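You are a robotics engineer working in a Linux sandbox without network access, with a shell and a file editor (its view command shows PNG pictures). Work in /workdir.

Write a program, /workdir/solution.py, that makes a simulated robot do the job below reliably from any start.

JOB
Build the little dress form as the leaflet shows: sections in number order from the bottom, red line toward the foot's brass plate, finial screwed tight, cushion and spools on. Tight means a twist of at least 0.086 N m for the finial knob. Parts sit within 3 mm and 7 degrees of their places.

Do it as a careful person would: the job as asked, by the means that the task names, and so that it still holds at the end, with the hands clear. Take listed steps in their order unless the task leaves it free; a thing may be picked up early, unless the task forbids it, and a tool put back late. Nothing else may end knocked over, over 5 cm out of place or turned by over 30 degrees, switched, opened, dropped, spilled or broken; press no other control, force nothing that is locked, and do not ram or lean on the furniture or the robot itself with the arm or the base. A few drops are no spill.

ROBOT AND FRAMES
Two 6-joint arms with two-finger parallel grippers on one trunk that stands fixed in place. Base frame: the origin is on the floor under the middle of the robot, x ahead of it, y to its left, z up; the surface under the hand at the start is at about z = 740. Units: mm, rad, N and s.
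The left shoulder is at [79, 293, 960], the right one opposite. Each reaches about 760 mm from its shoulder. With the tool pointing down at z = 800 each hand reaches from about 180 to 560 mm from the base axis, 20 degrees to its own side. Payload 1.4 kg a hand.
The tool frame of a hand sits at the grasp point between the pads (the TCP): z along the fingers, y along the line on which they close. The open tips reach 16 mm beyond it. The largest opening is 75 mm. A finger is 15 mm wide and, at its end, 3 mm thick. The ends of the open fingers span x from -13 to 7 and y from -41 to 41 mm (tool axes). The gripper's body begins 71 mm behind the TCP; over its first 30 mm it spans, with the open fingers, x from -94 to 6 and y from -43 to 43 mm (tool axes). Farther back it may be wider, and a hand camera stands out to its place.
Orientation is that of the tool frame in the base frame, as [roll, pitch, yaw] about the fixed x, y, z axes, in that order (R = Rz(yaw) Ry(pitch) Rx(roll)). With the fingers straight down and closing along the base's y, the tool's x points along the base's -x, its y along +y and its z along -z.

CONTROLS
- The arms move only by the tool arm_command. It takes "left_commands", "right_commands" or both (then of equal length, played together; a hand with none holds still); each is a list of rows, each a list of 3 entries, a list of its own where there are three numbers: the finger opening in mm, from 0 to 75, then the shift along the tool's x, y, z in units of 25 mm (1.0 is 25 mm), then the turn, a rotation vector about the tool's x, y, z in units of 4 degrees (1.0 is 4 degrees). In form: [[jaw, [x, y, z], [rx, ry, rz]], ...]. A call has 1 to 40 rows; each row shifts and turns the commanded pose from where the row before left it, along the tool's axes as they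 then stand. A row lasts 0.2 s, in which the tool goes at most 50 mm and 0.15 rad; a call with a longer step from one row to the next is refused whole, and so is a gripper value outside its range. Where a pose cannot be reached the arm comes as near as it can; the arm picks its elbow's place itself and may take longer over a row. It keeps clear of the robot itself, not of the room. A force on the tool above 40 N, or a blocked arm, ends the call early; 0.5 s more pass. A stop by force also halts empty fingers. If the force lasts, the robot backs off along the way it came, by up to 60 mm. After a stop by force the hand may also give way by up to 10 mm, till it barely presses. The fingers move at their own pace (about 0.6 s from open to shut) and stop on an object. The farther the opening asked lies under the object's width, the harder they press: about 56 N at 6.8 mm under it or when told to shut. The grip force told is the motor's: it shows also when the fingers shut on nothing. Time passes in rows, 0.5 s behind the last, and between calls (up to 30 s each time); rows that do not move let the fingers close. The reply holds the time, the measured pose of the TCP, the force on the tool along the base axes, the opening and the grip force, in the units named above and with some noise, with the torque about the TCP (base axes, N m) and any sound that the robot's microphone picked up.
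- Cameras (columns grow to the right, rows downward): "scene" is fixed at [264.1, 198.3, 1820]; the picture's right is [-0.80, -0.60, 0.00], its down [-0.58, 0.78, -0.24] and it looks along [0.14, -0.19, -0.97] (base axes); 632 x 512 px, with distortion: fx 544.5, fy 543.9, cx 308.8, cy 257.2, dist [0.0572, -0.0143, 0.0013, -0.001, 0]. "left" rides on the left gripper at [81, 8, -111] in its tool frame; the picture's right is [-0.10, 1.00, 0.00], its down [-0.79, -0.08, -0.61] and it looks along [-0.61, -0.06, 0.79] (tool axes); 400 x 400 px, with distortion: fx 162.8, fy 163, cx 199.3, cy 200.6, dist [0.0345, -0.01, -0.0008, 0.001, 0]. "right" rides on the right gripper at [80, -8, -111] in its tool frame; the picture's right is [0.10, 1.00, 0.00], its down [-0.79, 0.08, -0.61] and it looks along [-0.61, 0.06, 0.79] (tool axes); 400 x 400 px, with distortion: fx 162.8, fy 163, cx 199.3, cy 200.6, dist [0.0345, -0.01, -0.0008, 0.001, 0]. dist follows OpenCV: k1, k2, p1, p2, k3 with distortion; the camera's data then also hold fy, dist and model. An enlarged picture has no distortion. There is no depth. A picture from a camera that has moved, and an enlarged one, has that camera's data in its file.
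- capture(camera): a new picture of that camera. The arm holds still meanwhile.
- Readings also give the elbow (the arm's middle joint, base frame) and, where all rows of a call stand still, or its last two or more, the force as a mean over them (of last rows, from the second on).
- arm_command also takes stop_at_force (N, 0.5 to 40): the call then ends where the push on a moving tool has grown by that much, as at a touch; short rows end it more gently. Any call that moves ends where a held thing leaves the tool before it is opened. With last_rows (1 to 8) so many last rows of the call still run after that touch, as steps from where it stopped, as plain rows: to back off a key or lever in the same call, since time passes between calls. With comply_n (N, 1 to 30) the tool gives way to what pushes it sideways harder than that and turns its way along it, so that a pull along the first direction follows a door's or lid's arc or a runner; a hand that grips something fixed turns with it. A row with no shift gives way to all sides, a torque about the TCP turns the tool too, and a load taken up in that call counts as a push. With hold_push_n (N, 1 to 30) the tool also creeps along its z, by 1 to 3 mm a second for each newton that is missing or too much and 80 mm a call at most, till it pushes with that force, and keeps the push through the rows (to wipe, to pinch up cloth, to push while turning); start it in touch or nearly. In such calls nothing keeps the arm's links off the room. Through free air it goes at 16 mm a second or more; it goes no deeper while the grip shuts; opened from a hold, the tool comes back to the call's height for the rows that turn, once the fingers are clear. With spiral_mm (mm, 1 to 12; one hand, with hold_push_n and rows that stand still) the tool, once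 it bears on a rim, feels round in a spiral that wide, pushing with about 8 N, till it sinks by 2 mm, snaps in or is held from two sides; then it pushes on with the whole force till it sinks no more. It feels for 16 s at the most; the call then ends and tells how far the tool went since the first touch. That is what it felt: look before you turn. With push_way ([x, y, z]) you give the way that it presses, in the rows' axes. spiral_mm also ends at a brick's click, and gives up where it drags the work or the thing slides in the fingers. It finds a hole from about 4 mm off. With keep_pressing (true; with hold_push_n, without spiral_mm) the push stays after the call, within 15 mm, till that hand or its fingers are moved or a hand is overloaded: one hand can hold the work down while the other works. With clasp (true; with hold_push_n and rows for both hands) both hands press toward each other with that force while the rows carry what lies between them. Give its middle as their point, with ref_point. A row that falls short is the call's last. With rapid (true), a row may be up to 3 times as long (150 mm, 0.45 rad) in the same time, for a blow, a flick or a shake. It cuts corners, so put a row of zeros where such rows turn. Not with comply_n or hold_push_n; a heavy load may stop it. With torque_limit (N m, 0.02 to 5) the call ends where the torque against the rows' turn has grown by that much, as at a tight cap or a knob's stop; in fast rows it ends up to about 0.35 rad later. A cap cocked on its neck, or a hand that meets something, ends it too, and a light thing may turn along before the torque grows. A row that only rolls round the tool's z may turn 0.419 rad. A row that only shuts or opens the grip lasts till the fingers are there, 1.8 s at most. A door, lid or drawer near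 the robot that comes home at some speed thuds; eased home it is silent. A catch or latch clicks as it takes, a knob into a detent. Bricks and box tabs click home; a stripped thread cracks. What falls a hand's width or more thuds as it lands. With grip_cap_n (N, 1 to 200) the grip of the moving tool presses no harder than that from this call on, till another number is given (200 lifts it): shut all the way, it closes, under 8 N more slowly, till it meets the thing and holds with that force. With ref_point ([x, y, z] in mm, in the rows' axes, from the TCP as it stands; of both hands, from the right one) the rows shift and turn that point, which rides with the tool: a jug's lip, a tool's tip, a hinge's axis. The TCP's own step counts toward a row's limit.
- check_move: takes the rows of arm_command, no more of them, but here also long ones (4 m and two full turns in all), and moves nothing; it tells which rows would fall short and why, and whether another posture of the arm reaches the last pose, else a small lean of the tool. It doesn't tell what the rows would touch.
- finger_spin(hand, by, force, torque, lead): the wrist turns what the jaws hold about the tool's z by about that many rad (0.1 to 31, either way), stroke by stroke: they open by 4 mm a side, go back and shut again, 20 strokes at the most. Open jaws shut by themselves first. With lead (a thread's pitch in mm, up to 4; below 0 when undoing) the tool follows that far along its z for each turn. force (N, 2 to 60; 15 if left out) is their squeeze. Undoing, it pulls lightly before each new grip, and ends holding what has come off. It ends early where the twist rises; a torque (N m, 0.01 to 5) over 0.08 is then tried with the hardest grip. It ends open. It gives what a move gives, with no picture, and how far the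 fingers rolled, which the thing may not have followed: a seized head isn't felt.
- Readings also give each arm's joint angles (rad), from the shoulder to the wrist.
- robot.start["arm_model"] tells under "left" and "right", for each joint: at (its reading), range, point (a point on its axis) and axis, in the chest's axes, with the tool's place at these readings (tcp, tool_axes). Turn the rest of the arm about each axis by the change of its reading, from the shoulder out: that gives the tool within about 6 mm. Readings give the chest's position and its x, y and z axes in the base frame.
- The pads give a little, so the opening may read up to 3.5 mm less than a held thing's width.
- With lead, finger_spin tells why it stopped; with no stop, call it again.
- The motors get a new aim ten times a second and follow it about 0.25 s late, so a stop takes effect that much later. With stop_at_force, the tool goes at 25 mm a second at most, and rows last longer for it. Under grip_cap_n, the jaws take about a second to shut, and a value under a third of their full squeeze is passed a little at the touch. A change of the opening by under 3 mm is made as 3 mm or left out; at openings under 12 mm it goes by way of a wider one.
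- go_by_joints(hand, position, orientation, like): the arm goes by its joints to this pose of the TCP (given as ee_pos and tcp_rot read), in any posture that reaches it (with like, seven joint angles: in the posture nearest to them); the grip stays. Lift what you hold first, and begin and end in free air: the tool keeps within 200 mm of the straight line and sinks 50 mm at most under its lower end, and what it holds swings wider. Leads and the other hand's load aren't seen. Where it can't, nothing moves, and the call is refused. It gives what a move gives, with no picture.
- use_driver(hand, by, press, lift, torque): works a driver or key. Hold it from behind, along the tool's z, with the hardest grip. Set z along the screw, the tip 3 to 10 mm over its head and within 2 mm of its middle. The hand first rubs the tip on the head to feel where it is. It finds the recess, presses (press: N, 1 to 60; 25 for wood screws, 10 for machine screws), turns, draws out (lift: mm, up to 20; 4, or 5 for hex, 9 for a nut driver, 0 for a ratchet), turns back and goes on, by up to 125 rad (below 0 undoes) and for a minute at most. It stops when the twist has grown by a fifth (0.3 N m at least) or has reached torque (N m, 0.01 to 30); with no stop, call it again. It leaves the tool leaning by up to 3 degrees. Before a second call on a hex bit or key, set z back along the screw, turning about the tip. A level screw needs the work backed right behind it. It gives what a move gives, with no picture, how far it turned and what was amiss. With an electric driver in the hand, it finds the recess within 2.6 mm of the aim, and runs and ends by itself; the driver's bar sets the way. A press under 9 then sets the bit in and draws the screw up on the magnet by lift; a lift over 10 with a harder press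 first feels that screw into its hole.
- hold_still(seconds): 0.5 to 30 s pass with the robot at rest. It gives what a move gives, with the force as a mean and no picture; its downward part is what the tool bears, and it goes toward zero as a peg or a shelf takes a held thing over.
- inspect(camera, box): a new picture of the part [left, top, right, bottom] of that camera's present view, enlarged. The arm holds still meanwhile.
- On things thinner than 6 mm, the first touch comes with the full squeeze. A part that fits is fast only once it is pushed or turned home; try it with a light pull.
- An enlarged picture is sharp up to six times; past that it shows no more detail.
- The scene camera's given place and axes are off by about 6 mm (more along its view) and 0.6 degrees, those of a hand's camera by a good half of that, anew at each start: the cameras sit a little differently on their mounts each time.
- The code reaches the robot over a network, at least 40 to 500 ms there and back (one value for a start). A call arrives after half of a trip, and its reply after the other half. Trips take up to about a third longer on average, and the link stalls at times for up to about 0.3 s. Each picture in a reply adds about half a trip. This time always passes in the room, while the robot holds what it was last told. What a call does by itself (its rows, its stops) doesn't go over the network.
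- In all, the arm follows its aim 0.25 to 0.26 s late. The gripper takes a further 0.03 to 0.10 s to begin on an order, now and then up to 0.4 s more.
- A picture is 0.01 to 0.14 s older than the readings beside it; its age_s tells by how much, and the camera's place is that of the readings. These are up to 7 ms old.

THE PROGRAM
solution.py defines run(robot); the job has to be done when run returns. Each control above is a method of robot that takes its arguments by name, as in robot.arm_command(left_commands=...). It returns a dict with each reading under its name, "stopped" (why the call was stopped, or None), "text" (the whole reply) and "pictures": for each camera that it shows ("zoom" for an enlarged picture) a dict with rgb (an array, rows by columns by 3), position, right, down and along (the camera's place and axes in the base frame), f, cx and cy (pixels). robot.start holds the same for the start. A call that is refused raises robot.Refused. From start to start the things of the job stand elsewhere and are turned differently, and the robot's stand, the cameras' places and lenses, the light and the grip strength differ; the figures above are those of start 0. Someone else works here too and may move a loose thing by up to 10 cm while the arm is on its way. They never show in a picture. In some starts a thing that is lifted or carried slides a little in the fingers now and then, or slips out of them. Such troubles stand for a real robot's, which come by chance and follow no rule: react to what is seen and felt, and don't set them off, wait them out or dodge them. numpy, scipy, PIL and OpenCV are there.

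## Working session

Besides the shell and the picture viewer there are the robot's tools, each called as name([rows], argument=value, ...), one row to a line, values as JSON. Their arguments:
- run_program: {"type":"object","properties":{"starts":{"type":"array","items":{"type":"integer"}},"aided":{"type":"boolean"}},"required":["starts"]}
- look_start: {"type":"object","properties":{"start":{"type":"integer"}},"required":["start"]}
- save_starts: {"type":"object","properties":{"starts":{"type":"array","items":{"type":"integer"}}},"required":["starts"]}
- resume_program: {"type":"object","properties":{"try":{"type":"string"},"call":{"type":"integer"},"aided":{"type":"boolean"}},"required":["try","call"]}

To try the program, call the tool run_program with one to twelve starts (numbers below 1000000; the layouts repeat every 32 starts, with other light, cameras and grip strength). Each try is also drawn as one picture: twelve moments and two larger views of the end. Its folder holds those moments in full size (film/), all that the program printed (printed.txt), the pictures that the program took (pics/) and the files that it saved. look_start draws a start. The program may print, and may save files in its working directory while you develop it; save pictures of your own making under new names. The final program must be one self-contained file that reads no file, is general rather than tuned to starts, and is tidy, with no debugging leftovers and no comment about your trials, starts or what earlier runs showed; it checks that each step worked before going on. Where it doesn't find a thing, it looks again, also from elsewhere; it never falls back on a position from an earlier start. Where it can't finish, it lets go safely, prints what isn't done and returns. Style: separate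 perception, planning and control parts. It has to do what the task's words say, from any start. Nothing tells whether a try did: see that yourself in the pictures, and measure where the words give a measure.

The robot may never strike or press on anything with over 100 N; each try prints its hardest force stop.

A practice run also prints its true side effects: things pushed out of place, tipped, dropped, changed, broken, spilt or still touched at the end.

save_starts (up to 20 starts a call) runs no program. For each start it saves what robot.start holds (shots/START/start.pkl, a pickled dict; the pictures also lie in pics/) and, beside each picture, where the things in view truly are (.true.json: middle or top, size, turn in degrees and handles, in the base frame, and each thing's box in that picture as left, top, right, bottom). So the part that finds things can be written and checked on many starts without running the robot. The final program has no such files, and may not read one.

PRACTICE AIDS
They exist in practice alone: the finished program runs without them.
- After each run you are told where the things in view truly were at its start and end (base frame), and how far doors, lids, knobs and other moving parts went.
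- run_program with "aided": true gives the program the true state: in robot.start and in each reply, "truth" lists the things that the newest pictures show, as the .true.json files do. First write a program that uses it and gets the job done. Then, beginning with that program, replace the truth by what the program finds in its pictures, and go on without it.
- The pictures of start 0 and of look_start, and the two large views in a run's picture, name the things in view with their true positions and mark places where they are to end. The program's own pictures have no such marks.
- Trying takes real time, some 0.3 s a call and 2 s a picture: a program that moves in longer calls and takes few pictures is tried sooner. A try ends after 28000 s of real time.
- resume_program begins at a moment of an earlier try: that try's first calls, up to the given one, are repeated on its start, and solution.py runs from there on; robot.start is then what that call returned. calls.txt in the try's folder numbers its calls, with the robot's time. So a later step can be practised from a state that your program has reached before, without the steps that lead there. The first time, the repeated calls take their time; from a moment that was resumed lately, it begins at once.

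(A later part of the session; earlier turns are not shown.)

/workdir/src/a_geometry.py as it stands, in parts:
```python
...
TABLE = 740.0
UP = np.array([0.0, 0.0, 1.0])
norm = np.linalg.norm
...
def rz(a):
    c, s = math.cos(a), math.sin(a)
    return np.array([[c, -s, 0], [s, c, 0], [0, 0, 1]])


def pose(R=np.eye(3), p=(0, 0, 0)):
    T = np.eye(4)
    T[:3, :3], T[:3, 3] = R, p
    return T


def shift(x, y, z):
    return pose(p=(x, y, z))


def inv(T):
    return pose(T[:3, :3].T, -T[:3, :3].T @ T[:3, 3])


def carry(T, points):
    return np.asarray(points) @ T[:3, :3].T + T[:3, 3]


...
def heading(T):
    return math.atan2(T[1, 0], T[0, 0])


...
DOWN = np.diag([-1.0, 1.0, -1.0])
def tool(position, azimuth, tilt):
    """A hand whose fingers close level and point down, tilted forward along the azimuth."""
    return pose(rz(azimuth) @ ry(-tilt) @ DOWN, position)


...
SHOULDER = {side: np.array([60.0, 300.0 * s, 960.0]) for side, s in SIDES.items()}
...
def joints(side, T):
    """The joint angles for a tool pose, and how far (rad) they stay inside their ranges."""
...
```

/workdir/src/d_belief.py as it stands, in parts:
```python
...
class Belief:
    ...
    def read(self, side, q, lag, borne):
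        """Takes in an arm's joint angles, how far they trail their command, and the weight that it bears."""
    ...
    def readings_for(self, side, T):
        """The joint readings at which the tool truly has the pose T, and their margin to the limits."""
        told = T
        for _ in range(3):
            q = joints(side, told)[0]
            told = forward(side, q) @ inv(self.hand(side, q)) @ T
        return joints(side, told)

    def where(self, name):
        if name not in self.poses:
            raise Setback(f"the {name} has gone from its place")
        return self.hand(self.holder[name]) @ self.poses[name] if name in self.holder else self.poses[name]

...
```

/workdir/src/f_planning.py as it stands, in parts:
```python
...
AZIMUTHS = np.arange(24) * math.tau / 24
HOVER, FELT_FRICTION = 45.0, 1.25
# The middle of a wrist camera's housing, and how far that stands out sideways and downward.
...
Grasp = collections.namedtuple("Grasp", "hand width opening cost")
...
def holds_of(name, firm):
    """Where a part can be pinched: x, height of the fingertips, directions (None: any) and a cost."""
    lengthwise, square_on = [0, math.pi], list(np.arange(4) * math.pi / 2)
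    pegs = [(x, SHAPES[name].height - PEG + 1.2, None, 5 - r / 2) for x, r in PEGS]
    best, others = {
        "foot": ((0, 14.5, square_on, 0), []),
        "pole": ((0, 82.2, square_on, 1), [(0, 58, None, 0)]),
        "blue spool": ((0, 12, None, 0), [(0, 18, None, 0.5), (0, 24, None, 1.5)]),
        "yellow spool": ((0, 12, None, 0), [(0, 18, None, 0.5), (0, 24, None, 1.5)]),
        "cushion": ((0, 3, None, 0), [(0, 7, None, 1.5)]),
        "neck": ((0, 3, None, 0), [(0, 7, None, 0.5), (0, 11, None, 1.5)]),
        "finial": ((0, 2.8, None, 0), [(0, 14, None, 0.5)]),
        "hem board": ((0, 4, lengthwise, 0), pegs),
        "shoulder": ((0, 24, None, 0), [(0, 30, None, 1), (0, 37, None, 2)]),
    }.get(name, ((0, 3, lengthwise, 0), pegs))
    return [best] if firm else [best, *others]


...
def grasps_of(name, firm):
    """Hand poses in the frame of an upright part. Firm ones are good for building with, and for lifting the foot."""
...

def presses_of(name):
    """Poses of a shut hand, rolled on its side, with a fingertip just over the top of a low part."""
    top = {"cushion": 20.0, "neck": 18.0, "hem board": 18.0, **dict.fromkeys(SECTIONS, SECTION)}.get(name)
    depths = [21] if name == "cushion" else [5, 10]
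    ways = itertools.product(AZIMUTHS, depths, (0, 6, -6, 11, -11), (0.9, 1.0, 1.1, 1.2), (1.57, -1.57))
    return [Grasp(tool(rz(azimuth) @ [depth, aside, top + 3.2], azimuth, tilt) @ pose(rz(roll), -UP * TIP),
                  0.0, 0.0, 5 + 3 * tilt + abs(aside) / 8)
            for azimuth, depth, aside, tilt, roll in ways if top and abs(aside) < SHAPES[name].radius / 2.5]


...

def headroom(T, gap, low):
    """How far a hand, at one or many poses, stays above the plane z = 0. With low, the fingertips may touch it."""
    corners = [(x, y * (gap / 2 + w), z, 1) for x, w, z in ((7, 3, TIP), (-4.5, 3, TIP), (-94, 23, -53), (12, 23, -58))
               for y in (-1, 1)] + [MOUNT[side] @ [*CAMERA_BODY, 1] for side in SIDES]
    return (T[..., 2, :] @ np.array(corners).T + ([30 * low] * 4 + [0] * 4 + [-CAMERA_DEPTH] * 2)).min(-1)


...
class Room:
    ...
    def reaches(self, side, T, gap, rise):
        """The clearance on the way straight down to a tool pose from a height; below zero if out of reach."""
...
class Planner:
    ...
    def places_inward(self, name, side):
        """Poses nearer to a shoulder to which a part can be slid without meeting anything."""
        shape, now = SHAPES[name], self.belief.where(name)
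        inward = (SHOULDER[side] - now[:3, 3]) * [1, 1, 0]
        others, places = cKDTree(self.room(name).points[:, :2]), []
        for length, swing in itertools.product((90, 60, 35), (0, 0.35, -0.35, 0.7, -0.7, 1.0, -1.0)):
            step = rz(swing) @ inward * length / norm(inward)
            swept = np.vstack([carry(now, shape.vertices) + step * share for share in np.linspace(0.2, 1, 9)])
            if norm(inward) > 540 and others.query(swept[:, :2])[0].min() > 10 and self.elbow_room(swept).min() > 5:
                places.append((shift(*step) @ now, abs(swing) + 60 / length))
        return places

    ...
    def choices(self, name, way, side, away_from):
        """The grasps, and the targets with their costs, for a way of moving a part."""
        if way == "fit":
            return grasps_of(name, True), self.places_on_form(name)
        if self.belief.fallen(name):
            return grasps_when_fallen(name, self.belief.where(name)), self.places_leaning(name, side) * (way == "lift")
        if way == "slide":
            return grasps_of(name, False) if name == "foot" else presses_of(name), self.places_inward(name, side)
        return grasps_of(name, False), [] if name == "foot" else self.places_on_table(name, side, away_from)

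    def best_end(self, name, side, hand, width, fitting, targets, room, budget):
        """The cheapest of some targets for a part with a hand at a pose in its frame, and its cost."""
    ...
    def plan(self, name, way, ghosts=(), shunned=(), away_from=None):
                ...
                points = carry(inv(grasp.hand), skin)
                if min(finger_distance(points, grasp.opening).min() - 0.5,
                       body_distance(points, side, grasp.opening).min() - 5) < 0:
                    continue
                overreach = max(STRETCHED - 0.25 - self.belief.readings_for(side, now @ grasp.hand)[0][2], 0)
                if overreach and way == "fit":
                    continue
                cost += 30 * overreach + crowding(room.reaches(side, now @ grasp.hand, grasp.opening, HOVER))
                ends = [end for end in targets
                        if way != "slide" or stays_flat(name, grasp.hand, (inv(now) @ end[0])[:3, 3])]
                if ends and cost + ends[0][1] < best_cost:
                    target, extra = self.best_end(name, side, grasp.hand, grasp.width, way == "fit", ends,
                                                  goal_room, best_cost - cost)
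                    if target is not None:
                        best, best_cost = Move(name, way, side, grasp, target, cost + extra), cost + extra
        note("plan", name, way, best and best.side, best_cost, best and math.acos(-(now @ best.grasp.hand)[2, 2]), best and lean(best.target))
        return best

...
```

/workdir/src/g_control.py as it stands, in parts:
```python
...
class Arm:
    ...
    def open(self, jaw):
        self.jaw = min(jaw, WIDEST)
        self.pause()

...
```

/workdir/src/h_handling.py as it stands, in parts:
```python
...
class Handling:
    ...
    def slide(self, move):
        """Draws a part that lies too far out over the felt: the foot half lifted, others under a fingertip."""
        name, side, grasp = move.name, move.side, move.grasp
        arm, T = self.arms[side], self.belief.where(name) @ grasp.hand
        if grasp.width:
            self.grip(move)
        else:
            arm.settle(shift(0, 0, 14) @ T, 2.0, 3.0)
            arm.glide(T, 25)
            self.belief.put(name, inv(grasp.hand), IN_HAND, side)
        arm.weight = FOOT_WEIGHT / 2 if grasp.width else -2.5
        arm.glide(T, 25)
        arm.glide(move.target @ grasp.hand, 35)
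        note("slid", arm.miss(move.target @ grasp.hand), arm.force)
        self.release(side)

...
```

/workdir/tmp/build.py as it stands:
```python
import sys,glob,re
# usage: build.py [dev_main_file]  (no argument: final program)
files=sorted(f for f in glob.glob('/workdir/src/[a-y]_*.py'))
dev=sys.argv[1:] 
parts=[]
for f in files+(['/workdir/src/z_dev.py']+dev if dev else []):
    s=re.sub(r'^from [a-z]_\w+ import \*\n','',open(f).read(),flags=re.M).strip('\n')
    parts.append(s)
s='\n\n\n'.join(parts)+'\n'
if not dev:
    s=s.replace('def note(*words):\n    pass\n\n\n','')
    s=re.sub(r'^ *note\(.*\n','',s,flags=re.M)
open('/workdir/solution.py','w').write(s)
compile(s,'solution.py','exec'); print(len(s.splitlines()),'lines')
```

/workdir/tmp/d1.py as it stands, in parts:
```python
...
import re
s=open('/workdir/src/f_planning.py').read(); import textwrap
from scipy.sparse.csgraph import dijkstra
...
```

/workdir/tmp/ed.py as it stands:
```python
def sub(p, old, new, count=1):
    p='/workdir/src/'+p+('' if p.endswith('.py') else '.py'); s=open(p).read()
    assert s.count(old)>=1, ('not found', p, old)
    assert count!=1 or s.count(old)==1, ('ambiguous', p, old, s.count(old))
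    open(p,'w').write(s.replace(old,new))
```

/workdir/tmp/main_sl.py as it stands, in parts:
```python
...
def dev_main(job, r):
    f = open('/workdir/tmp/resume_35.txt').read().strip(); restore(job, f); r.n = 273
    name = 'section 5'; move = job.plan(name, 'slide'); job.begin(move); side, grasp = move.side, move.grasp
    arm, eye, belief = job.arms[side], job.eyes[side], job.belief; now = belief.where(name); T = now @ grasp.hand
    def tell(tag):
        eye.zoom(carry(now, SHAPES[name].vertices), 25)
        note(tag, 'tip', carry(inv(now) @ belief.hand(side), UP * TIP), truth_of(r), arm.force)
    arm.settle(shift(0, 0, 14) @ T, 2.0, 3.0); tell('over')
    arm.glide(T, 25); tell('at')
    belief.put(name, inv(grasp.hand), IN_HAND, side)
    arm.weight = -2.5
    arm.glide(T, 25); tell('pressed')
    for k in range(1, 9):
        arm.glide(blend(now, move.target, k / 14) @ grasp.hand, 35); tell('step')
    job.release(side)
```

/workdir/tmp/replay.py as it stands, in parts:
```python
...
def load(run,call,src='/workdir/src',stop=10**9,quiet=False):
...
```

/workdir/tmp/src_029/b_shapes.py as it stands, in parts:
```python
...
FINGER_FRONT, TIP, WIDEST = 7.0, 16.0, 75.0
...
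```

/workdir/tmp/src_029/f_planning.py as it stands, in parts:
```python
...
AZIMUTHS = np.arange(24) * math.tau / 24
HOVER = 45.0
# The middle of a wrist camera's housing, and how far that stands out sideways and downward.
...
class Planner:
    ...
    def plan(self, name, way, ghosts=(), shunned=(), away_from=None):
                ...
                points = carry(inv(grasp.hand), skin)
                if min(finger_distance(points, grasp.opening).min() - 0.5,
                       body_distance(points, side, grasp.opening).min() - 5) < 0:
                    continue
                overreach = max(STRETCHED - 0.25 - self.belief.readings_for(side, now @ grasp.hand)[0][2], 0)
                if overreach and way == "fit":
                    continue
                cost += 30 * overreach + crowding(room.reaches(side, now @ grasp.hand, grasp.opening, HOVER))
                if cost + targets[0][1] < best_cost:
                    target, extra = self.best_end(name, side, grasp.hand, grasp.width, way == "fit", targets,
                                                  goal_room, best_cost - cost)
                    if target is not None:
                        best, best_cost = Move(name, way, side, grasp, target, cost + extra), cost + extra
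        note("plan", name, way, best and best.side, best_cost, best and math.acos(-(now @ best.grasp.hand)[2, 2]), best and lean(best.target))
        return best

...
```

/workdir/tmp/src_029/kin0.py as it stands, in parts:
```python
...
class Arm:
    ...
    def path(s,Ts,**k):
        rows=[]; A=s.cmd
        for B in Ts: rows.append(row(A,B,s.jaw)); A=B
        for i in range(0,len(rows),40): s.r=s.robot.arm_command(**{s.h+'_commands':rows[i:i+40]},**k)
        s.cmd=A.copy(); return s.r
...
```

```bash
cd /workdir && cat > tmp/e32.py <<'E'
import sys; sys.path.insert(0,'/workdir/tmp')
from ed import sub
import re
f='/workdir/src/f_planning.py'
s=open(f).read()
a=s.index('def presses_of(name):'); b=s.index('def headroom(')
s=s[:a]+'''def hooks_of_cushion():
    """Poses of a shut hand, rolled on its side, with a fingertip just over the far half of the cushion."""
    ways = itertools.product(AZIMUTHS, (0, 6, -6, 11, -11), (0.9, 1.0, 1.1, 1.2), (1.57, -1.57))
    return [Grasp(tool(rz(azimuth) @ [21, aside, 23.2], azimuth, tilt) @ pose(rz(roll), -UP * TIP),
                  0.0, 0.0, 5 + 3 * tilt + abs(aside) / 8) for azimuth, aside, tilt, roll in ways]


def stays_flat(hand, step):
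    """Whether the cushion, drawn by a fingertip by a step in its own frame, slides rather than tips over."""
    tip = carry(hand, UP * TIP)
    return norm((tip + FELT_FRICTION * tip[2] * step / norm(step))[:2]) < 21


'''+s[b:]
open(f,'w').write(s)
sub(f,'''            return grasps_of(name, False) if name == "foot" else presses_of(name), self.places_inward(name, side)
''','''            grasps = grasps_of(name, False) if name == "foot" else hooks_of_cushion() if name == "cushion" else []
            return grasps, self.places_inward(name, side) if grasps else []
''')
sub(f,'''                ends = [end for end in targets
                        if way != "slide" or stays_flat(name, grasp.hand, (inv(now) @ end[0])[:3, 3])]
''','''                ends = [end for end in targets if grasp.width or stays_flat(grasp.hand, (inv(now) @ end[0])[:3, 3])]
''')
sub(f,'"finial": ((0, 2.8, None, 0), [(0, 14, None, 0.5)]),','"finial": ((0, 2.8, None, 0), [(0, 14, None, 0.5), (0, 17, None, 2.5)]),')
sub('/workdir/src/h_handling.py','the foot half lifted, others under a fingertip.','the foot half lifted, the cushion under a fingertip.')
E
python3 tmp/e32.py; git status 2>/dev/null | head -2; diff <(sed -n '/^def presses_of/,/^def headroom/p' tmp/src_029/f_planning.py) <(sed -n '/^def hooks_of/,/^def headroom/p' src/f_planning.py); grep -h -E '^\[c[0-9 pt]+\] slid' runs/02[79]*/log.txt | head; cat tmp/resume_35.txt tmp/resume_65.txt; python3 tmp/build.py tmp/main_all.py
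```

```text
1,3c1,2
< def presses_of(name):
<     """Poses of a shut hand, rolled on its side, with a fingertip just over the top of a low part."""
<     top = {"cushion": 20.0, "neck": 18.0, "hem board": 18.0, **dict.fromkeys(SECTIONS, SECTION)}.get(name)
---
> def hooks_of_cushion():
>     """Poses of a shut hand, rolled on its side, with a fingertip just over the far half of the cushion."""
5,7c4,11
<     return [Grasp(tool(rz(azimuth) @ [21 if name == "cushion" else 5, aside, top + 3.2], azimuth, tilt)
<                   @ pose(rz(roll), -UP * TIP), 0.0, 0.0, 5 + 3 * tilt + abs(aside) / 8)
<             for azimuth, aside, tilt, roll in ways if top and abs(aside) < SHAPES[name].radius / 2.5]
---
>     return [Grasp(tool(rz(azimuth) @ [21, aside, 23.2], azimuth, tilt) @ pose(rz(roll), -UP * TIP),
>                   0.0, 0.0, 5 + 3 * tilt + abs(aside) / 8) for azimuth, aside, tilt, roll in ways]
> 
> 
> def stays_flat(hand, step):
>     """Whether the cushion, drawn by a fingertip by a step in its own frame, slides rather than tips over."""
>     tip = carry(hand, UP * TIP)
>     return norm((tip + FELT_FRICTION * tip[2] * step / norm(step))[:2]) < 21
[c172 p90 t266] slid [-6.5 -0.9 -0.9] [ 4.8  0.7 -6.2] 
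[c301 p124 t494] slid [-1.8 -0.5  2.7] [ 3.9 -1.   0.7] 
[c286 p114 t445] slid [ 9.4 -6.3 22.6] [ 1.9 -0.9 -0.3] 
[c314 p120 t506] slid [ 1.1 -1.9  3.6] [ 3.4 -0.5 -0.1] 
/workdir/runs/029_start35/ck_0273_made.pkl/workdir/runs/029_start65/ck_0248_add_cushion.pkl2480 linesTraceback (most recent call last):
  File "/workdir/tmp/e32.py", line 22, in <module>
    sub(f,'''            return grasps_of(name, False) if name == "foot" else presses_of(name), self.places_inward(name, side)
    ~~~^^^^^^^^^^^^^^^^^^^^^^^^^^^^^^^^^^^^^^^^^^^^^^^^^^^^^^^^^^^^^^^^^^^^^^^^^^^^^^^^^^^^^^^^^^^^^^^^^^^^^^^^^^^^^^^^^^^^^^^
    ''','''            grasps = grasps_of(name, False) if name == "foot" else hooks_of_cushion() if name == "cushion" else []
    ^^^^^^^^^^^^^^^^^^^^^^^^^^^^^^^^^^^^^^^^^^^^^^^^^^^^^^^^^^^^^^^^^^^^^^^^^^^^^^^^^^^^^^^^^^^^^^^^^^^^^^^^^^^^^^^^^^^^^^^^^
                return grasps, self.places_inward(name, side) if grasps else []
                ^^^^^^^^^^^^^^^^^^^^^^^^^^^^^^^^^^^^^^^^^^^^^^^^^^^^^^^^^^^^^^^
    ''')
    ^^^^
  File "/workdir/tmp/ed.py", line 2, in sub
    p='/workdir/src/'+p+('' if p.endswith('.py') else '.py'); s=open(p).read()
                                                                ~~~~^^^
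FileNotFoundError: [Errno 2] No such file or directory: '/workdir/src//workdir/src/f_planning.py'
```

```bash
cd /workdir && cat > tmp/e32b.py <<'E'
import sys; sys.path.insert(0,'/workdir/tmp')
from ed import sub
p='/workdir/src/f_planning.py'
s=open(p).read()
a=s.index('def stays_flat('); b=s.index('def headroom(')
open(p,'w').write(s[:a]+s[b:])
f='f_planning'
sub(f,'''            return grasps_of(name, False) if name == "foot" else presses_of(name), self.places_inward(name, side)
''','''            grasps = grasps_of(name, False) if name == "foot" else hooks_of_cushion() if name == "cushion" else []
            return grasps, self.places_inward(name, side) if grasps else []
''')
sub(f,'''                ends = [end for end in targets
                        if way != "slide" or stays_flat(name, grasp.hand, (inv(now) @ end[0])[:3, 3])]
                if ends and cost + ends[0][1] < best_cost:
                    target, extra = self.best_end(name, side, grasp.hand, grasp.width, way == "fit", ends,
''','''                if cost + targets[0][1] < best_cost:
                    target, extra = self.best_end(name, side, grasp.hand, grasp.width, way == "fit", targets,
''')
sub(f,'HOVER, FELT_FRICTION = 45.0, 1.25','HOVER = 45.0')
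sub(f,'(0, 0.35, -0.35, 0.7, -0.7, 1.0, -1.0)','(0, 0.35, -0.35, 0.7, -0.7)')
sub(f,'"finial": ((0, 2.8, None, 0), [(0, 14, None, 0.5)]),','"finial": ((0, 2.8, None, 0), [(0, 14, None, 0.5), (0, 17, None, 2.5)]),')
sub('h_handling','the foot half lifted, others under a fingertip.','the foot half lifted, the cushion under a fingertip.')
E
python3 tmp/e32b.py; python3 tmp/t40.py | head -10 2>&1; cat tmp/main_until.py; cat tmp/until.txt
```

```text
def dev_main(job, r):
    stop = open('/workdir/tmp/until.txt').read().strip()
    old = Job.next_step
    def until(self):
        step = old(self)
        return None if step and (step[0].__name__ + ' ' + step[1]).startswith(stop) else step
    Job.next_step = until
    run_all(job, r)
addTraceback (most recent call last):
  File "/workdir/tmp/t40.py", line 17, in <module>
    print(n,[maxr(n,y) for y in (0,0.8,1.57)], maxr(n,0,'slide'))
                                               ~~~~^^^^^^^^^^^^^
  File "/workdir/tmp/t40.py", line 6, in maxr
    G=grasps_of(name,False) if way=='lift' else presses_of(name)
                                                ^^^^^^^^^^
NameError: name 'presses_of' is not defined
```

```bash
cd /workdir && echo -n "add pole" > tmp/until.txt && python3 tmp/build.py tmp/main_until.py
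```

```text
2479 lines
```

resume_program(try="029_start35", call=273, aided=true)

```text
start 35: the program ran to its end; ended at 668 s after 140 calls; force stops 0; side effects: none; picture: runs/032_start35/film.png
truly, at the start (base frame, mm): iron foot middle [473.0, -121.0, 763.0], turned -87.0 degrees; pin cushion ring middle [590.0, -11.0, 750.0], turned -105.0 degrees; turned pole middle [739.0, 58.0, 786.0], turned -126.0 degrees; hem board middle [403.0, -332.0, 753.0], turned 91.0 degrees; hem section middle [366.0, -479.0, 754.0], turned -23.0 degrees; hip section middle [311.0, 114.0, 754.0], turned -38.0 degrees; seat section middle [334.0, -80.0, 755.0], turned 131.0 degrees; belly section middle [710.0, 131.0, 754.0], turned -136.0 degrees; waist section middle [750.0, -506.0, 754.0], turned 40.0 degrees; rib section middle [477.0, 243.0, 754.0], turned -160.0 degrees; bust section middle [321.0, -269.0, 754.0], turned 82.0 degrees; shoulder section middle [473.0, 70.0, 763.0], turned -38.0 degrees; neck piece middle [591.0, -153.0, 749.0], turned -49.0 degrees; short thread spool middle [475.0, -415.0, 756.0], turned -46.0 degrees; short thread spool middle [524.0, -502.0, 756.0], turned -40.0 degrees; finial knob middle [603.0, -307.0, 754.0], turned -12.0 degrees
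truly, at the end (base frame, mm): iron foot middle [350.0, -3.0, 763.0], turned -91.0 degrees; pin cushion ring middle [350.0, -4.0, 762.0], turned -16.0 degrees; turned pole middle [411.0, 295.0, 786.0], turned -43.0 degrees; hem board middle [403.0, -332.0, 753.0], turned 91.0 degrees; hem section middle [364.0, -483.0, 755.0], turned 70.0 degrees; hip section middle [334.0, 259.0, 754.0], turned -29.0 degrees; seat section middle [509.0, -287.0, 755.0], turned -178.0 degrees; belly section middle [572.0, 233.0, 755.0], turned -68.0 degrees; waist section middle [750.0, -506.0, 754.0], turned 40.0 degrees; rib section middle [468.0, 237.0, 755.0], turned -109.0 degrees; bust section middle [321.0, -269.0, 754.0], turned 82.0 degrees; shoulder section middle [473.0, 70.0, 763.0], turned -38.0 degrees; neck piece middle [591.0, -153.0, 749.0], turned -49.0 degrees; short thread spool middle [351.0, 59.0, 768.0], turned 11.0 degrees; short thread spool middle [350.0, -66.0, 768.0], turned 43.0 degrees; finial knob middle [603.0, -307.0, 754.0], turned -12.0 degrees
Setback: there is no room to take the section 5
Setback: no hand can take the section 5
Setback: no hand can take the section 5
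Setback: the yellow spool isn't in the hand as it should be
Not finished: not on the form: pole, hem board, section 1, section 2, section 3, section 4, section 5, section 6, section 7, shoulder, neck, finial.
```

resume_program(try="029_start65", call=248, aided=true)

```text
start 65: the program ran to its end; ended at 513 s after 63 calls; force stops 0; side effects: none; picture: runs/033_start65/film.png
truly, at the start (base frame, mm): iron foot middle [609.0, -149.0, 763.0], turned -173.0 degrees; pin cushion ring middle [666.0, 396.0, 750.0], turned -152.0 degrees; turned pole middle [309.0, 117.0, 786.0], turned 61.0 degrees; hem board middle [391.0, 45.0, 753.0], turned 49.0 degrees; hem section middle [485.0, -310.0, 754.0], turned -156.0 degrees; hip section middle [384.0, 263.0, 754.0], turned 8.0 degrees; seat section middle [308.0, -133.0, 754.0], turned 125.0 degrees; belly section middle [589.0, 114.0, 754.0], turned -83.0 degrees; waist section middle [305.0, -264.0, 754.0], turned 180.0 degrees; rib section middle [365.0, 391.0, 754.0], turned 29.0 degrees; bust section middle [427.0, -146.0, 754.0], turned -118.0 degrees; shoulder section middle [551.0, 8.0, 763.0], turned -107.0 degrees; neck piece middle [580.0, 242.0, 749.0], turned 171.0 degrees; short thread spool middle [718.0, -345.0, 756.0], turned -53.0 degrees; short thread spool middle [351.0, -348.0, 756.0], turned -45.0 degrees; finial knob middle [397.0, -51.0, 754.0], turned 73.0 degrees
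truly, at the end (base frame, mm): iron foot middle [345.0, -2.0, 763.0], turned -90.0 degrees; pin cushion ring middle [345.0, -1.0, 762.0], turned 120.0 degrees; turned pole middle [483.0, 217.0, 786.0], turned 89.0 degrees; hem board middle [504.0, 437.0, 753.0], turned 17.0 degrees; hem section middle [485.0, -310.0, 754.0], turned -156.0 degrees; hip section middle [384.0, 263.0, 754.0], turned 8.0 degrees; seat section middle [418.0, -425.0, 755.0], turned 161.0 degrees; belly section middle [589.0, 114.0, 754.0], turned -83.0 degrees; waist section middle [305.0, -264.0, 754.0], turned 180.0 degrees; rib section middle [365.0, 391.0, 754.0], turned 29.0 degrees; bust section middle [427.0, -146.0, 754.0], turned -118.0 degrees; shoulder section middle [551.0, 8.0, 763.0], turned -107.0 degrees; neck piece middle [580.0, 242.0, 749.0], turned 171.0 degrees; short thread spool middle [344.0, 59.0, 768.0], turned 16.0 degrees; short thread spool middle [345.0, -64.0, 768.0], turned 31.0 degrees; finial knob middle [399.0, -262.0, 754.0], turned 57.0 degrees
Not finished: not on the form: pole, hem board, section 1, section 2, section 3, section 4, section 5, section 6, section 7, shoulder, neck, finial.
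```

```bash
cd /workdir && grep -v -E 'measure (foot|section [1-467]|pole|hem|shoul|neck|fin|cush|blue|yel)' runs/032_start35/log.txt | head -50; echo; grep -E 'gripped|lifted|seated|left|SETB' runs/033_start65/log.txt | head -20
```

```text
[c273 p0 t407] RESUMED /workdir/runs/029_start35/ck_0273_made.pkl 
[c273 p0 t407] ===== make_handy pole 
[c273 p0 t407] plan pole fit left 2.21 0.38 0.00 
[c273 p0 t407] ===== make_handy section 5 
[c273 p0 t407] plan section 5 fit None inf None None 
[c273 p0 t407] plan section 5 lift right 18.03 1.03 0.00 
[c273 p0 t407] plan section 5 slide None inf None None 
[c280 p1 t419] measure section 5 q=0.96 n=376 px=0.23 True 3.49  chi=13
[c281 p2 t419] SETBACK there is no room to take the section 5 
[c286 p3 t426] measure section 5 q=0.87 n=105 px=1.04 True 1.88  chi=6
[c286 p3 t426] ===== make_handy section 5 
[c286 p3 t426] plan section 5 fit None inf None None 
[c286 p3 t426] plan section 5 lift None inf None None 
[c286 p3 t426] plan section 5 slide None inf None None 
[c286 p3 t426] SETBACK no hand can take the section 5 
[c290 p4 t430] ===== make_handy section 5 
[c290 p4 t430] plan section 5 fit None inf None None 
[c290 p4 t430] plan section 5 lift None inf None None 
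[c290 p4 t430] plan section 5 slide None inf None None 
[c290 p4 t430] SETBACK no hand can take the section 5 
[c293 p5 t432] ===== make_handy section 5 
[c293 p5 t432] ===== add blue spool 
[c293 p5 t432] plan blue spool fit right 1.75 0.38 0.00 
[c297 p7 t440] measure section 5 q=0.60 n=24 px=2.64 True 1.49  chi=5
[c298 p7 t445] settle [-2.6 -0.  -2.5] 
[c299 p7 t449] settle [ 0.4 -0.3  0.2] 
[c301 p8 t450] at [-1.  -1.7 -0.7] 
[c302 p8 t453] gripped blue spool gap 28.50 width 28.64 force [-1.2 -0.3  2.2] moved [-0.4 -1.6  0.5] 
[c304 p9 t455] lifted blue spool gap 28.50 force [ 0.8  0.4 -0.3] moved [-0.4 -0.1  0.  -0.5 -0.1  0. ] 
[c310 p12 t466] align [-0.1  0.9 42.1 -0.2 -0.   0. ] 
[c311 p12 t472] down 31.90 [-1.9 -0.2 23.6] force [-0.4  0.2 -0.6] 
[c312 p12 t480] down -0.50 [-0.5  2.9 -0.5] force [-1.7 -2.4  3.8] 
[c314 p13 t481] seated [ 0.1  0.2 -0.2  0.1  0.2  0. ] 
[c317 p14 t484] left [-0.   0.1 -0.   0.1 -0.3  0. ] 
[c317 p14 t484] ===== add cushion 
[c317 p14 t484] plan cushion fit right 4.53 0.58 0.01 
[c323 p16 t497] settle [-0.6  2.2 -1.3] 
[c324 p16 t501] settle [-0.9  0.6  1.3] 
[c327 p17 t504] at [ 0.1 -0.4 -3.9] 
[c328 p17 t505] again glide [ 0.4  0.7 -0.9] 
[c329 p17 t508] gripped cushion gap 55.50 width 57.80 force [ 0.   0.  -0.9] moved [-1.1 -0.1  1. ] 
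[c332 p18 t510] lifted cushion gap 55.50 force [ 0.1 -0.8 -1.2] moved [ 0.2  0.9 -0.1 -0.9  2.8 -0. ] 
[c338 p21 t522] align [-0.5  0.3 25.   0.1  0.1  0. ] 
[c339 p21 t527] down 17.50 [-1.5  0.5 17.4] force [-0.2 -0.5  1.3] 
[c340 p21 t532] down 17.50 [-0.9  0.5 17.3] force [-1.5 -0.5  2.2] 
[c341 p21 t536] down 17.50 [-0.8  1.3 17.1] force [ 0.1 -0.5  1.5] 
[c343 p22 t537] seated [-1.   0.6 17.1  0.   0.  -0. ] 
[c346 p23 t542] align [ 0.7  0.  26.1 -0.3  0.1  0. ] 
[c347 p23 t548] down 17.50 [ 1.2  2.  13.1] force [-0.3  0.2 -0.9] 
[c348 p23 t555] down -0.50 [ 1.2  1.9 -1.9] force [-1.3  0.1  0.9] 

[c248 p0 t379] plan cushion fit left 4.37 0.58 0.00 
[c261 p3 t406] gripped cushion gap 55.60 width 57.80 force [ 1.  -0.1  1.2] moved [-0.9  3.3  1.8] 
[c264 p4 t409] lifted cushion gap 55.60 force [ 0.6  0.2 -1.1] moved [ 1.4  0.2  0.3 -0.8  2.5 -0. ] 
[c276 p9 t439] seated [ 1.5  0.3 -0.4  0.3 -1.   0. ] 
[c279 p10 t442] left [-0.7  0.1 -0.1 -0.  -0.1  0. ] 
[c290 p13 t469] gripped yellow spool gap 27.60 width 28.69 force [0.4 0.2 0.2] moved [0.7 1.  0.7] 
[c292 p14 t471] lifted yellow spool gap 27.60 force [-0.3 -0.5 -1.5] moved [ 0.6 -0.1  1.4 -0.1 -0.4 -0. ] 
[c306 p20 t505] seated [-1.2  1.9  0.5  0.5  0.3 -0. ] 
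[c309 p21 t508] left [-1.   1.8  0.7  0.1  0.2  0. ] 
```

```bash
cd /workdir && ls runs/032_start35 | head -20; cat tmp/replay.py | head -50
```

```text
calls.txt
ck_0293_add_bluespool.pkl
ck_0317_add_cushion.pkl
ck_0353_add_yellowspool.pkl
ck_0381_add_yellowspool.pkl
film
film.png
log.pkl
log.txt
log_marks.pkl
pics
printed.txt
solution.py
"""offline replay of a recorded try from a checkpoint:  from replay import *; job,r=load('024/10',380,src)"""
import sys,os,glob,pickle,numpy as np,cv2
class Done(BaseException): pass
class Stub:
    class Refused(Exception): pass
    def __init__(s,d,call,stop=10**9):
        s.L=pickle.load(open(d+'/log.pkl','rb')); s.i=call; s.stop=stop
        s.fs=sorted([f for f in glob.glob(d+'/pics/*.png') if not f.split('/')[-1].startswith('000_')],key=lambda f:int(f.split('/')[-1].split('_')[0]))
        s.p=sum(1 for n,k,r in s.L[1:call+1] if r.get('pictures'))
        s.start=pickle.load(open('/workdir/shots/0/start.pkl','rb'))
        for c,p in s.L[0][2]['pictures'].items(): s.start['pictures'][c].update({k:v for k,v in p.items() if k!='rgb'})
        s.start.update({k:v for k,v in s.L[0][2].items() if k!='pictures'})
    def __getattr__(s,name):
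        if name.startswith('__'): raise AttributeError(name)
        def call(**k):
            s.i+=1
            if s.i>=len(s.L) or s.i>s.stop: raise Done('end')
            n,kk,r=s.L[s.i]
            if n!=name: raise Done('diverged at %d: %s vs %s'%(s.i,n,name))
            if r.get('pictures'):
                for c in r['pictures']: r['pictures'][c]['rgb']=cv2.imread(s.fs[s.p])[:,:,::-1].copy()
                s.p+=1
            return r
        return call
def load(run,call,src='/workdir/src',stop=10**9,quiet=False):
    sys.path.insert(0,src)
    import z_dev as Z
    d='/workdir/runs/'+run.replace('/','_start')
    cks=sorted(f for f in glob.glob(d+'/ck_*') if int(f.split('ck_')[1][:4])<=call)
    n=int(cks[-1].split('ck_')[1][:4]) if cks else 0
    stub=Stub(d,n,stop); r=Z.Dev(stub); r.n=n; r.pic=stub.p
    Z.DEV.update(robot=r,out=open('/dev/null','w') if quiet else sys.stdout)
    for m in list(sys.modules.values()):
        if (getattr(m,'__file__','') or '').startswith(src) and hasattr(m,'note'): m.note=Z._note
    job=Z.DEV['job']=Z.Job(r)
    if cks: Z.restore(job,cks[-1])
    return job,r,Z
def go(job,survey=False):
    try:
        if survey: job.survey()
        job.work()
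    except Done as e: print('DONE',e)
```

View /workdir/runs/032_start35/film.png

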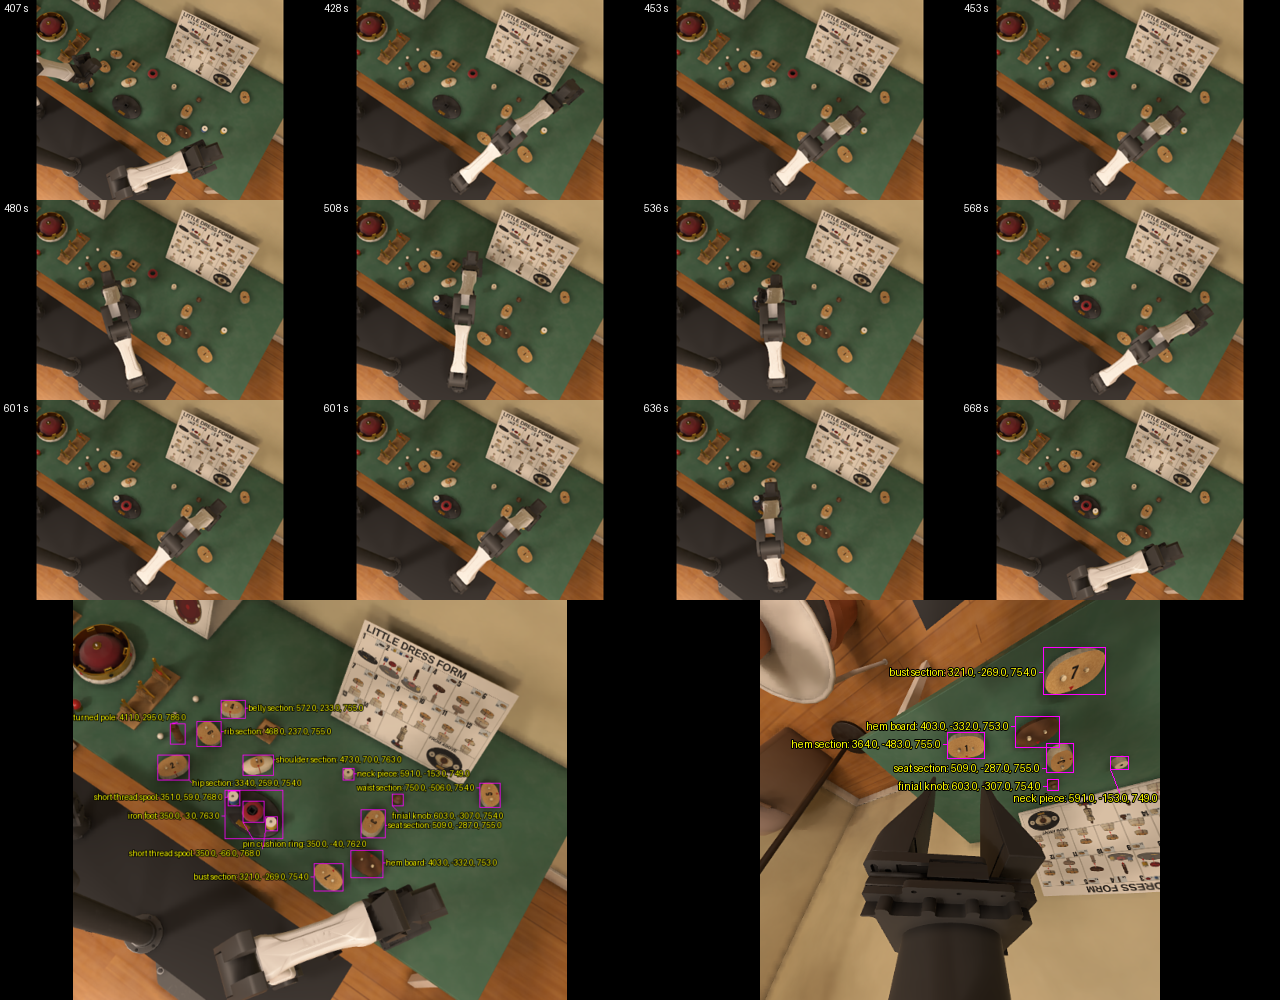

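```bash
cd /workdir && cat > tmp/t41.py <<'E'
import sys; sys.path.insert(0,'/workdir/tmp')
from replay import *
job,r,Z=load('032/35',293)
from j_job import *
np.set_printoptions(precision=3,suppress=True,linewidth=200)
b=job.belief; n='section 5'; now=b.where(n); side='right'
print(now[:3,3], norm((now[:3,3]-SHOULDER[side])[:2]), math.degrees(heading(now)), math.degrees(math.atan2(*(now[:3,3]-SHOULDER[side])[1::-1])))
print(b.arm[side].reshape(6,6))
room=job.planner.room(n)
for g in grasps_of(n,False):
    T=now@g.hand
    q,m=joints(side,shift(*(SHOULDER[side]-now[:3,3])*[.02,.02,0])@T)
    if m>0:
        q0,m0=b.readings_for(side,T)
        if m0>-0.1: print('w %.0f tilt %.2f az %.0f'%(g.width,math.acos(-T[2,2]),math.degrees(heading(T@pose(DOWN)))),'m %.2f %.2f'%(m0,b.readings_for(side,shift(0,0,45)@T)[1]),'q',q0,'reach %.1f'%room.reaches(side,T,g.opening,HOVER),'head %.1f'%headroom(shift(0,0,-TABLE)@T,g.opening,True))
E
python3 tmp/t41.py
```

```text
Traceback (most recent call last):
  File "/workdir/tmp/t41.py", line 3, in <module>
    job,r,Z=load('032/35',293)
            ~~~~^^^^^^^^^^^^^^
  File "/workdir/tmp/replay.py", line 31, in load
    stub=Stub(d,n,stop); r=Z.Dev(stub); r.n=n; r.pic=stub.p
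  File "/workdir/tmp/replay.py", line 11, in __init__
    for c,p in s.L[0][2]['pictures'].items(): s.start['pictures'][c].update({k:v for k,v in p.items() if k!='rgb'})
                                              ~~~~~~~~~~~~~~~~~~~^^^
KeyError: 'zoom'
```

```bash
cd /workdir && sed -i "s/^job,r,Z=load('032\/35',293)/job,r,Z=load('029\/35',273); Z.restore(job,'\/workdir\/runs\/032_start35\/ck_0293_add_bluespool.pkl')/" tmp/t41.py && python3 tmp/t41.py
```

```text
[ 768.287 -498.049  739.988] 735.4547453435681 40.29500748924911 -15.621911147686287
[[-0.     0.003 -0.001 -0.059 -0.027 -0.05 ]
 [ 0.     0.     0.     0.008  0.012  0.   ]
 [-0.003 -0.001  0.    -0.    -0.001 -0.001]
 [ 0.    -0.001 -0.    -0.    -0.     0.   ]
 [-1.752  1.549  2.799  0.001 -0.009 -0.   ]
 [ 0.726  0.991 -1.043  0.003 -0.002  0.001]]
```

```bash
cd /workdir && grep -H COMPARE runs/02[479]*/log.txt | sed 's/runs.//; s/.log.txt.*COMPARE//' | cut -c1-150
```

```text
024_start1 gauge [0.1 0.7 7.8] worst 1.6 mm yaw 1.1 [('cushion', [1.6, 1.1], 0)] 
024_start10 gauge [-5.5  2.6  4.1] worst 0.7 mm yaw 6.3 [('pole', [0.2, 0.1], np.float64(6.3))] 
024_start11 gauge [ -0.8  -0.6 -11.7] worst 1.0 mm yaw 1.1 [] 
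024_start13 gauge [  2.5  -3.6 -11.1] worst 1.3 mm yaw 1.2 [] 
024_start2 gauge [-3.7  1.4  3.3] worst 1.1 mm yaw 1.0 [] 
024_start3 gauge [ 6.8 -0.7  7.5] worst 0.8 mm yaw 1.0 [] 
024_start4 gauge [-0.4  1.8  0.3] worst 1.2 mm yaw 0.5 [] 
024_start5 gauge [-0.7 -1.  -5.6] worst 1.0 mm yaw 4.9 [('pole', [-0.4, 0.2], np.float64(-4.9))] 
024_start6 gauge [1.8 1.8 1.4] worst 0.8 mm yaw 0.8 [] 
024_start7 gauge [-3.4  0.1 -4.7] worst 1.7 mm yaw 1.8 [('blue spool', [1.7, 0.2], 0)] 
024_start8 gauge [ 1.1 -2.7 -3.2] worst 0.9 mm yaw 0.8 [] 
024_start9 gauge [-1.6  0.3  3.5] worst 1.1 mm yaw 3.1 [('pole', [0.3, -0.0], np.float64(3.1))] 
027_start32 gauge [ 4.3  1.  10.3] worst 1.0 mm yaw 1.0 [] 
027_start33 gauge [-0.8 -0.6  5. ] worst 1.7 mm yaw 0.9 [('cushion', [1.7, 0.8], 0)] 
027_start34 gauge [-2.5  1.8  5.3] worst 1.0 mm yaw 1.2 [] 
027_start35 gauge [ 6.8 -0.4  9.6] worst 1.4 mm yaw 3.3 [('pole', [1.4, 0.0], np.float64(-3.3))] 
027_start36 gauge [1.3 1.9 4.1] worst 1.1 mm yaw 3.2 [('pole', [0.5, 1.1], np.float64(3.2))] 
027_start37 gauge [ 1.2 -0.2 -7.2] worst 0.9 mm yaw 1.1 [] 
027_start39 gauge [-5.5 -0.8 -3.5] worst 1.3 mm yaw 0.7 [] 
027_start40 gauge [-2.8 -1.7 -7.6] worst 0.8 mm yaw 0.9 [] 
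027_start44 gauge [2.8 0.6 5.9] worst 1.1 mm yaw 1.0 [] 
027_start45 gauge [ 2.1 -3.9 -9.7] worst 1.3 mm yaw 1.0 [] 
027_start46 gauge [12.8 -0.   4. ] worst 0.9 mm yaw 2.4 [] 
027_start47 gauge [-6.8 -1.9 -9.5] worst 1.4 mm yaw 1.5 [] 
029_start35 gauge [ 8.1 -0.4  8.7] worst 1.4 mm yaw 1.0 [] 
029_start44 gauge [ 2.1 -0.1  4.4] worst 0.9 mm yaw 0.8 [] 
029_start45 gauge [ 1.1 -3.7 -7.2] worst 1.1 mm yaw 4.2 [('pole', [0.1, 0.2], np.float64(-4.2))] 
029_start46 gauge [12.2  0.8  4.5] worst 0.8 mm yaw 2.4 [] 
029_start65 gauge [-0.9  0.8  5.1] worst 1.4 mm yaw 0.8 [] 
029_start66 gauge [-1.6  1.9  6.9] worst 1.1 mm yaw 1.2 [] 
029_start69 gauge [-0.3 -0.6 -7.4] worst 0.9 mm yaw 1.1 [] 
029_start70 gauge [0.3 1.7 4.1] worst 0.8 mm yaw 1.2 [] 
029_start73 gauge [-2.1  0.6  3.1] worst 0.9 mm yaw 6.3 [('pole', [-0.2, 0.6], np.float64(-6.3))] 
029_start74 gauge [-5.3  2.8  3.8] worst 1.0 mm yaw 2.5 [] 
029_start75 gauge [  0.   0. -12.] worst 1.1 mm yaw 1.1 [] 
029_start79 gauge [-6.4 -3.7 -9.4] worst 1.4 mm yaw 4.9 [('pole', [0.2, 0.0], np.float64(-4.9))] 
```

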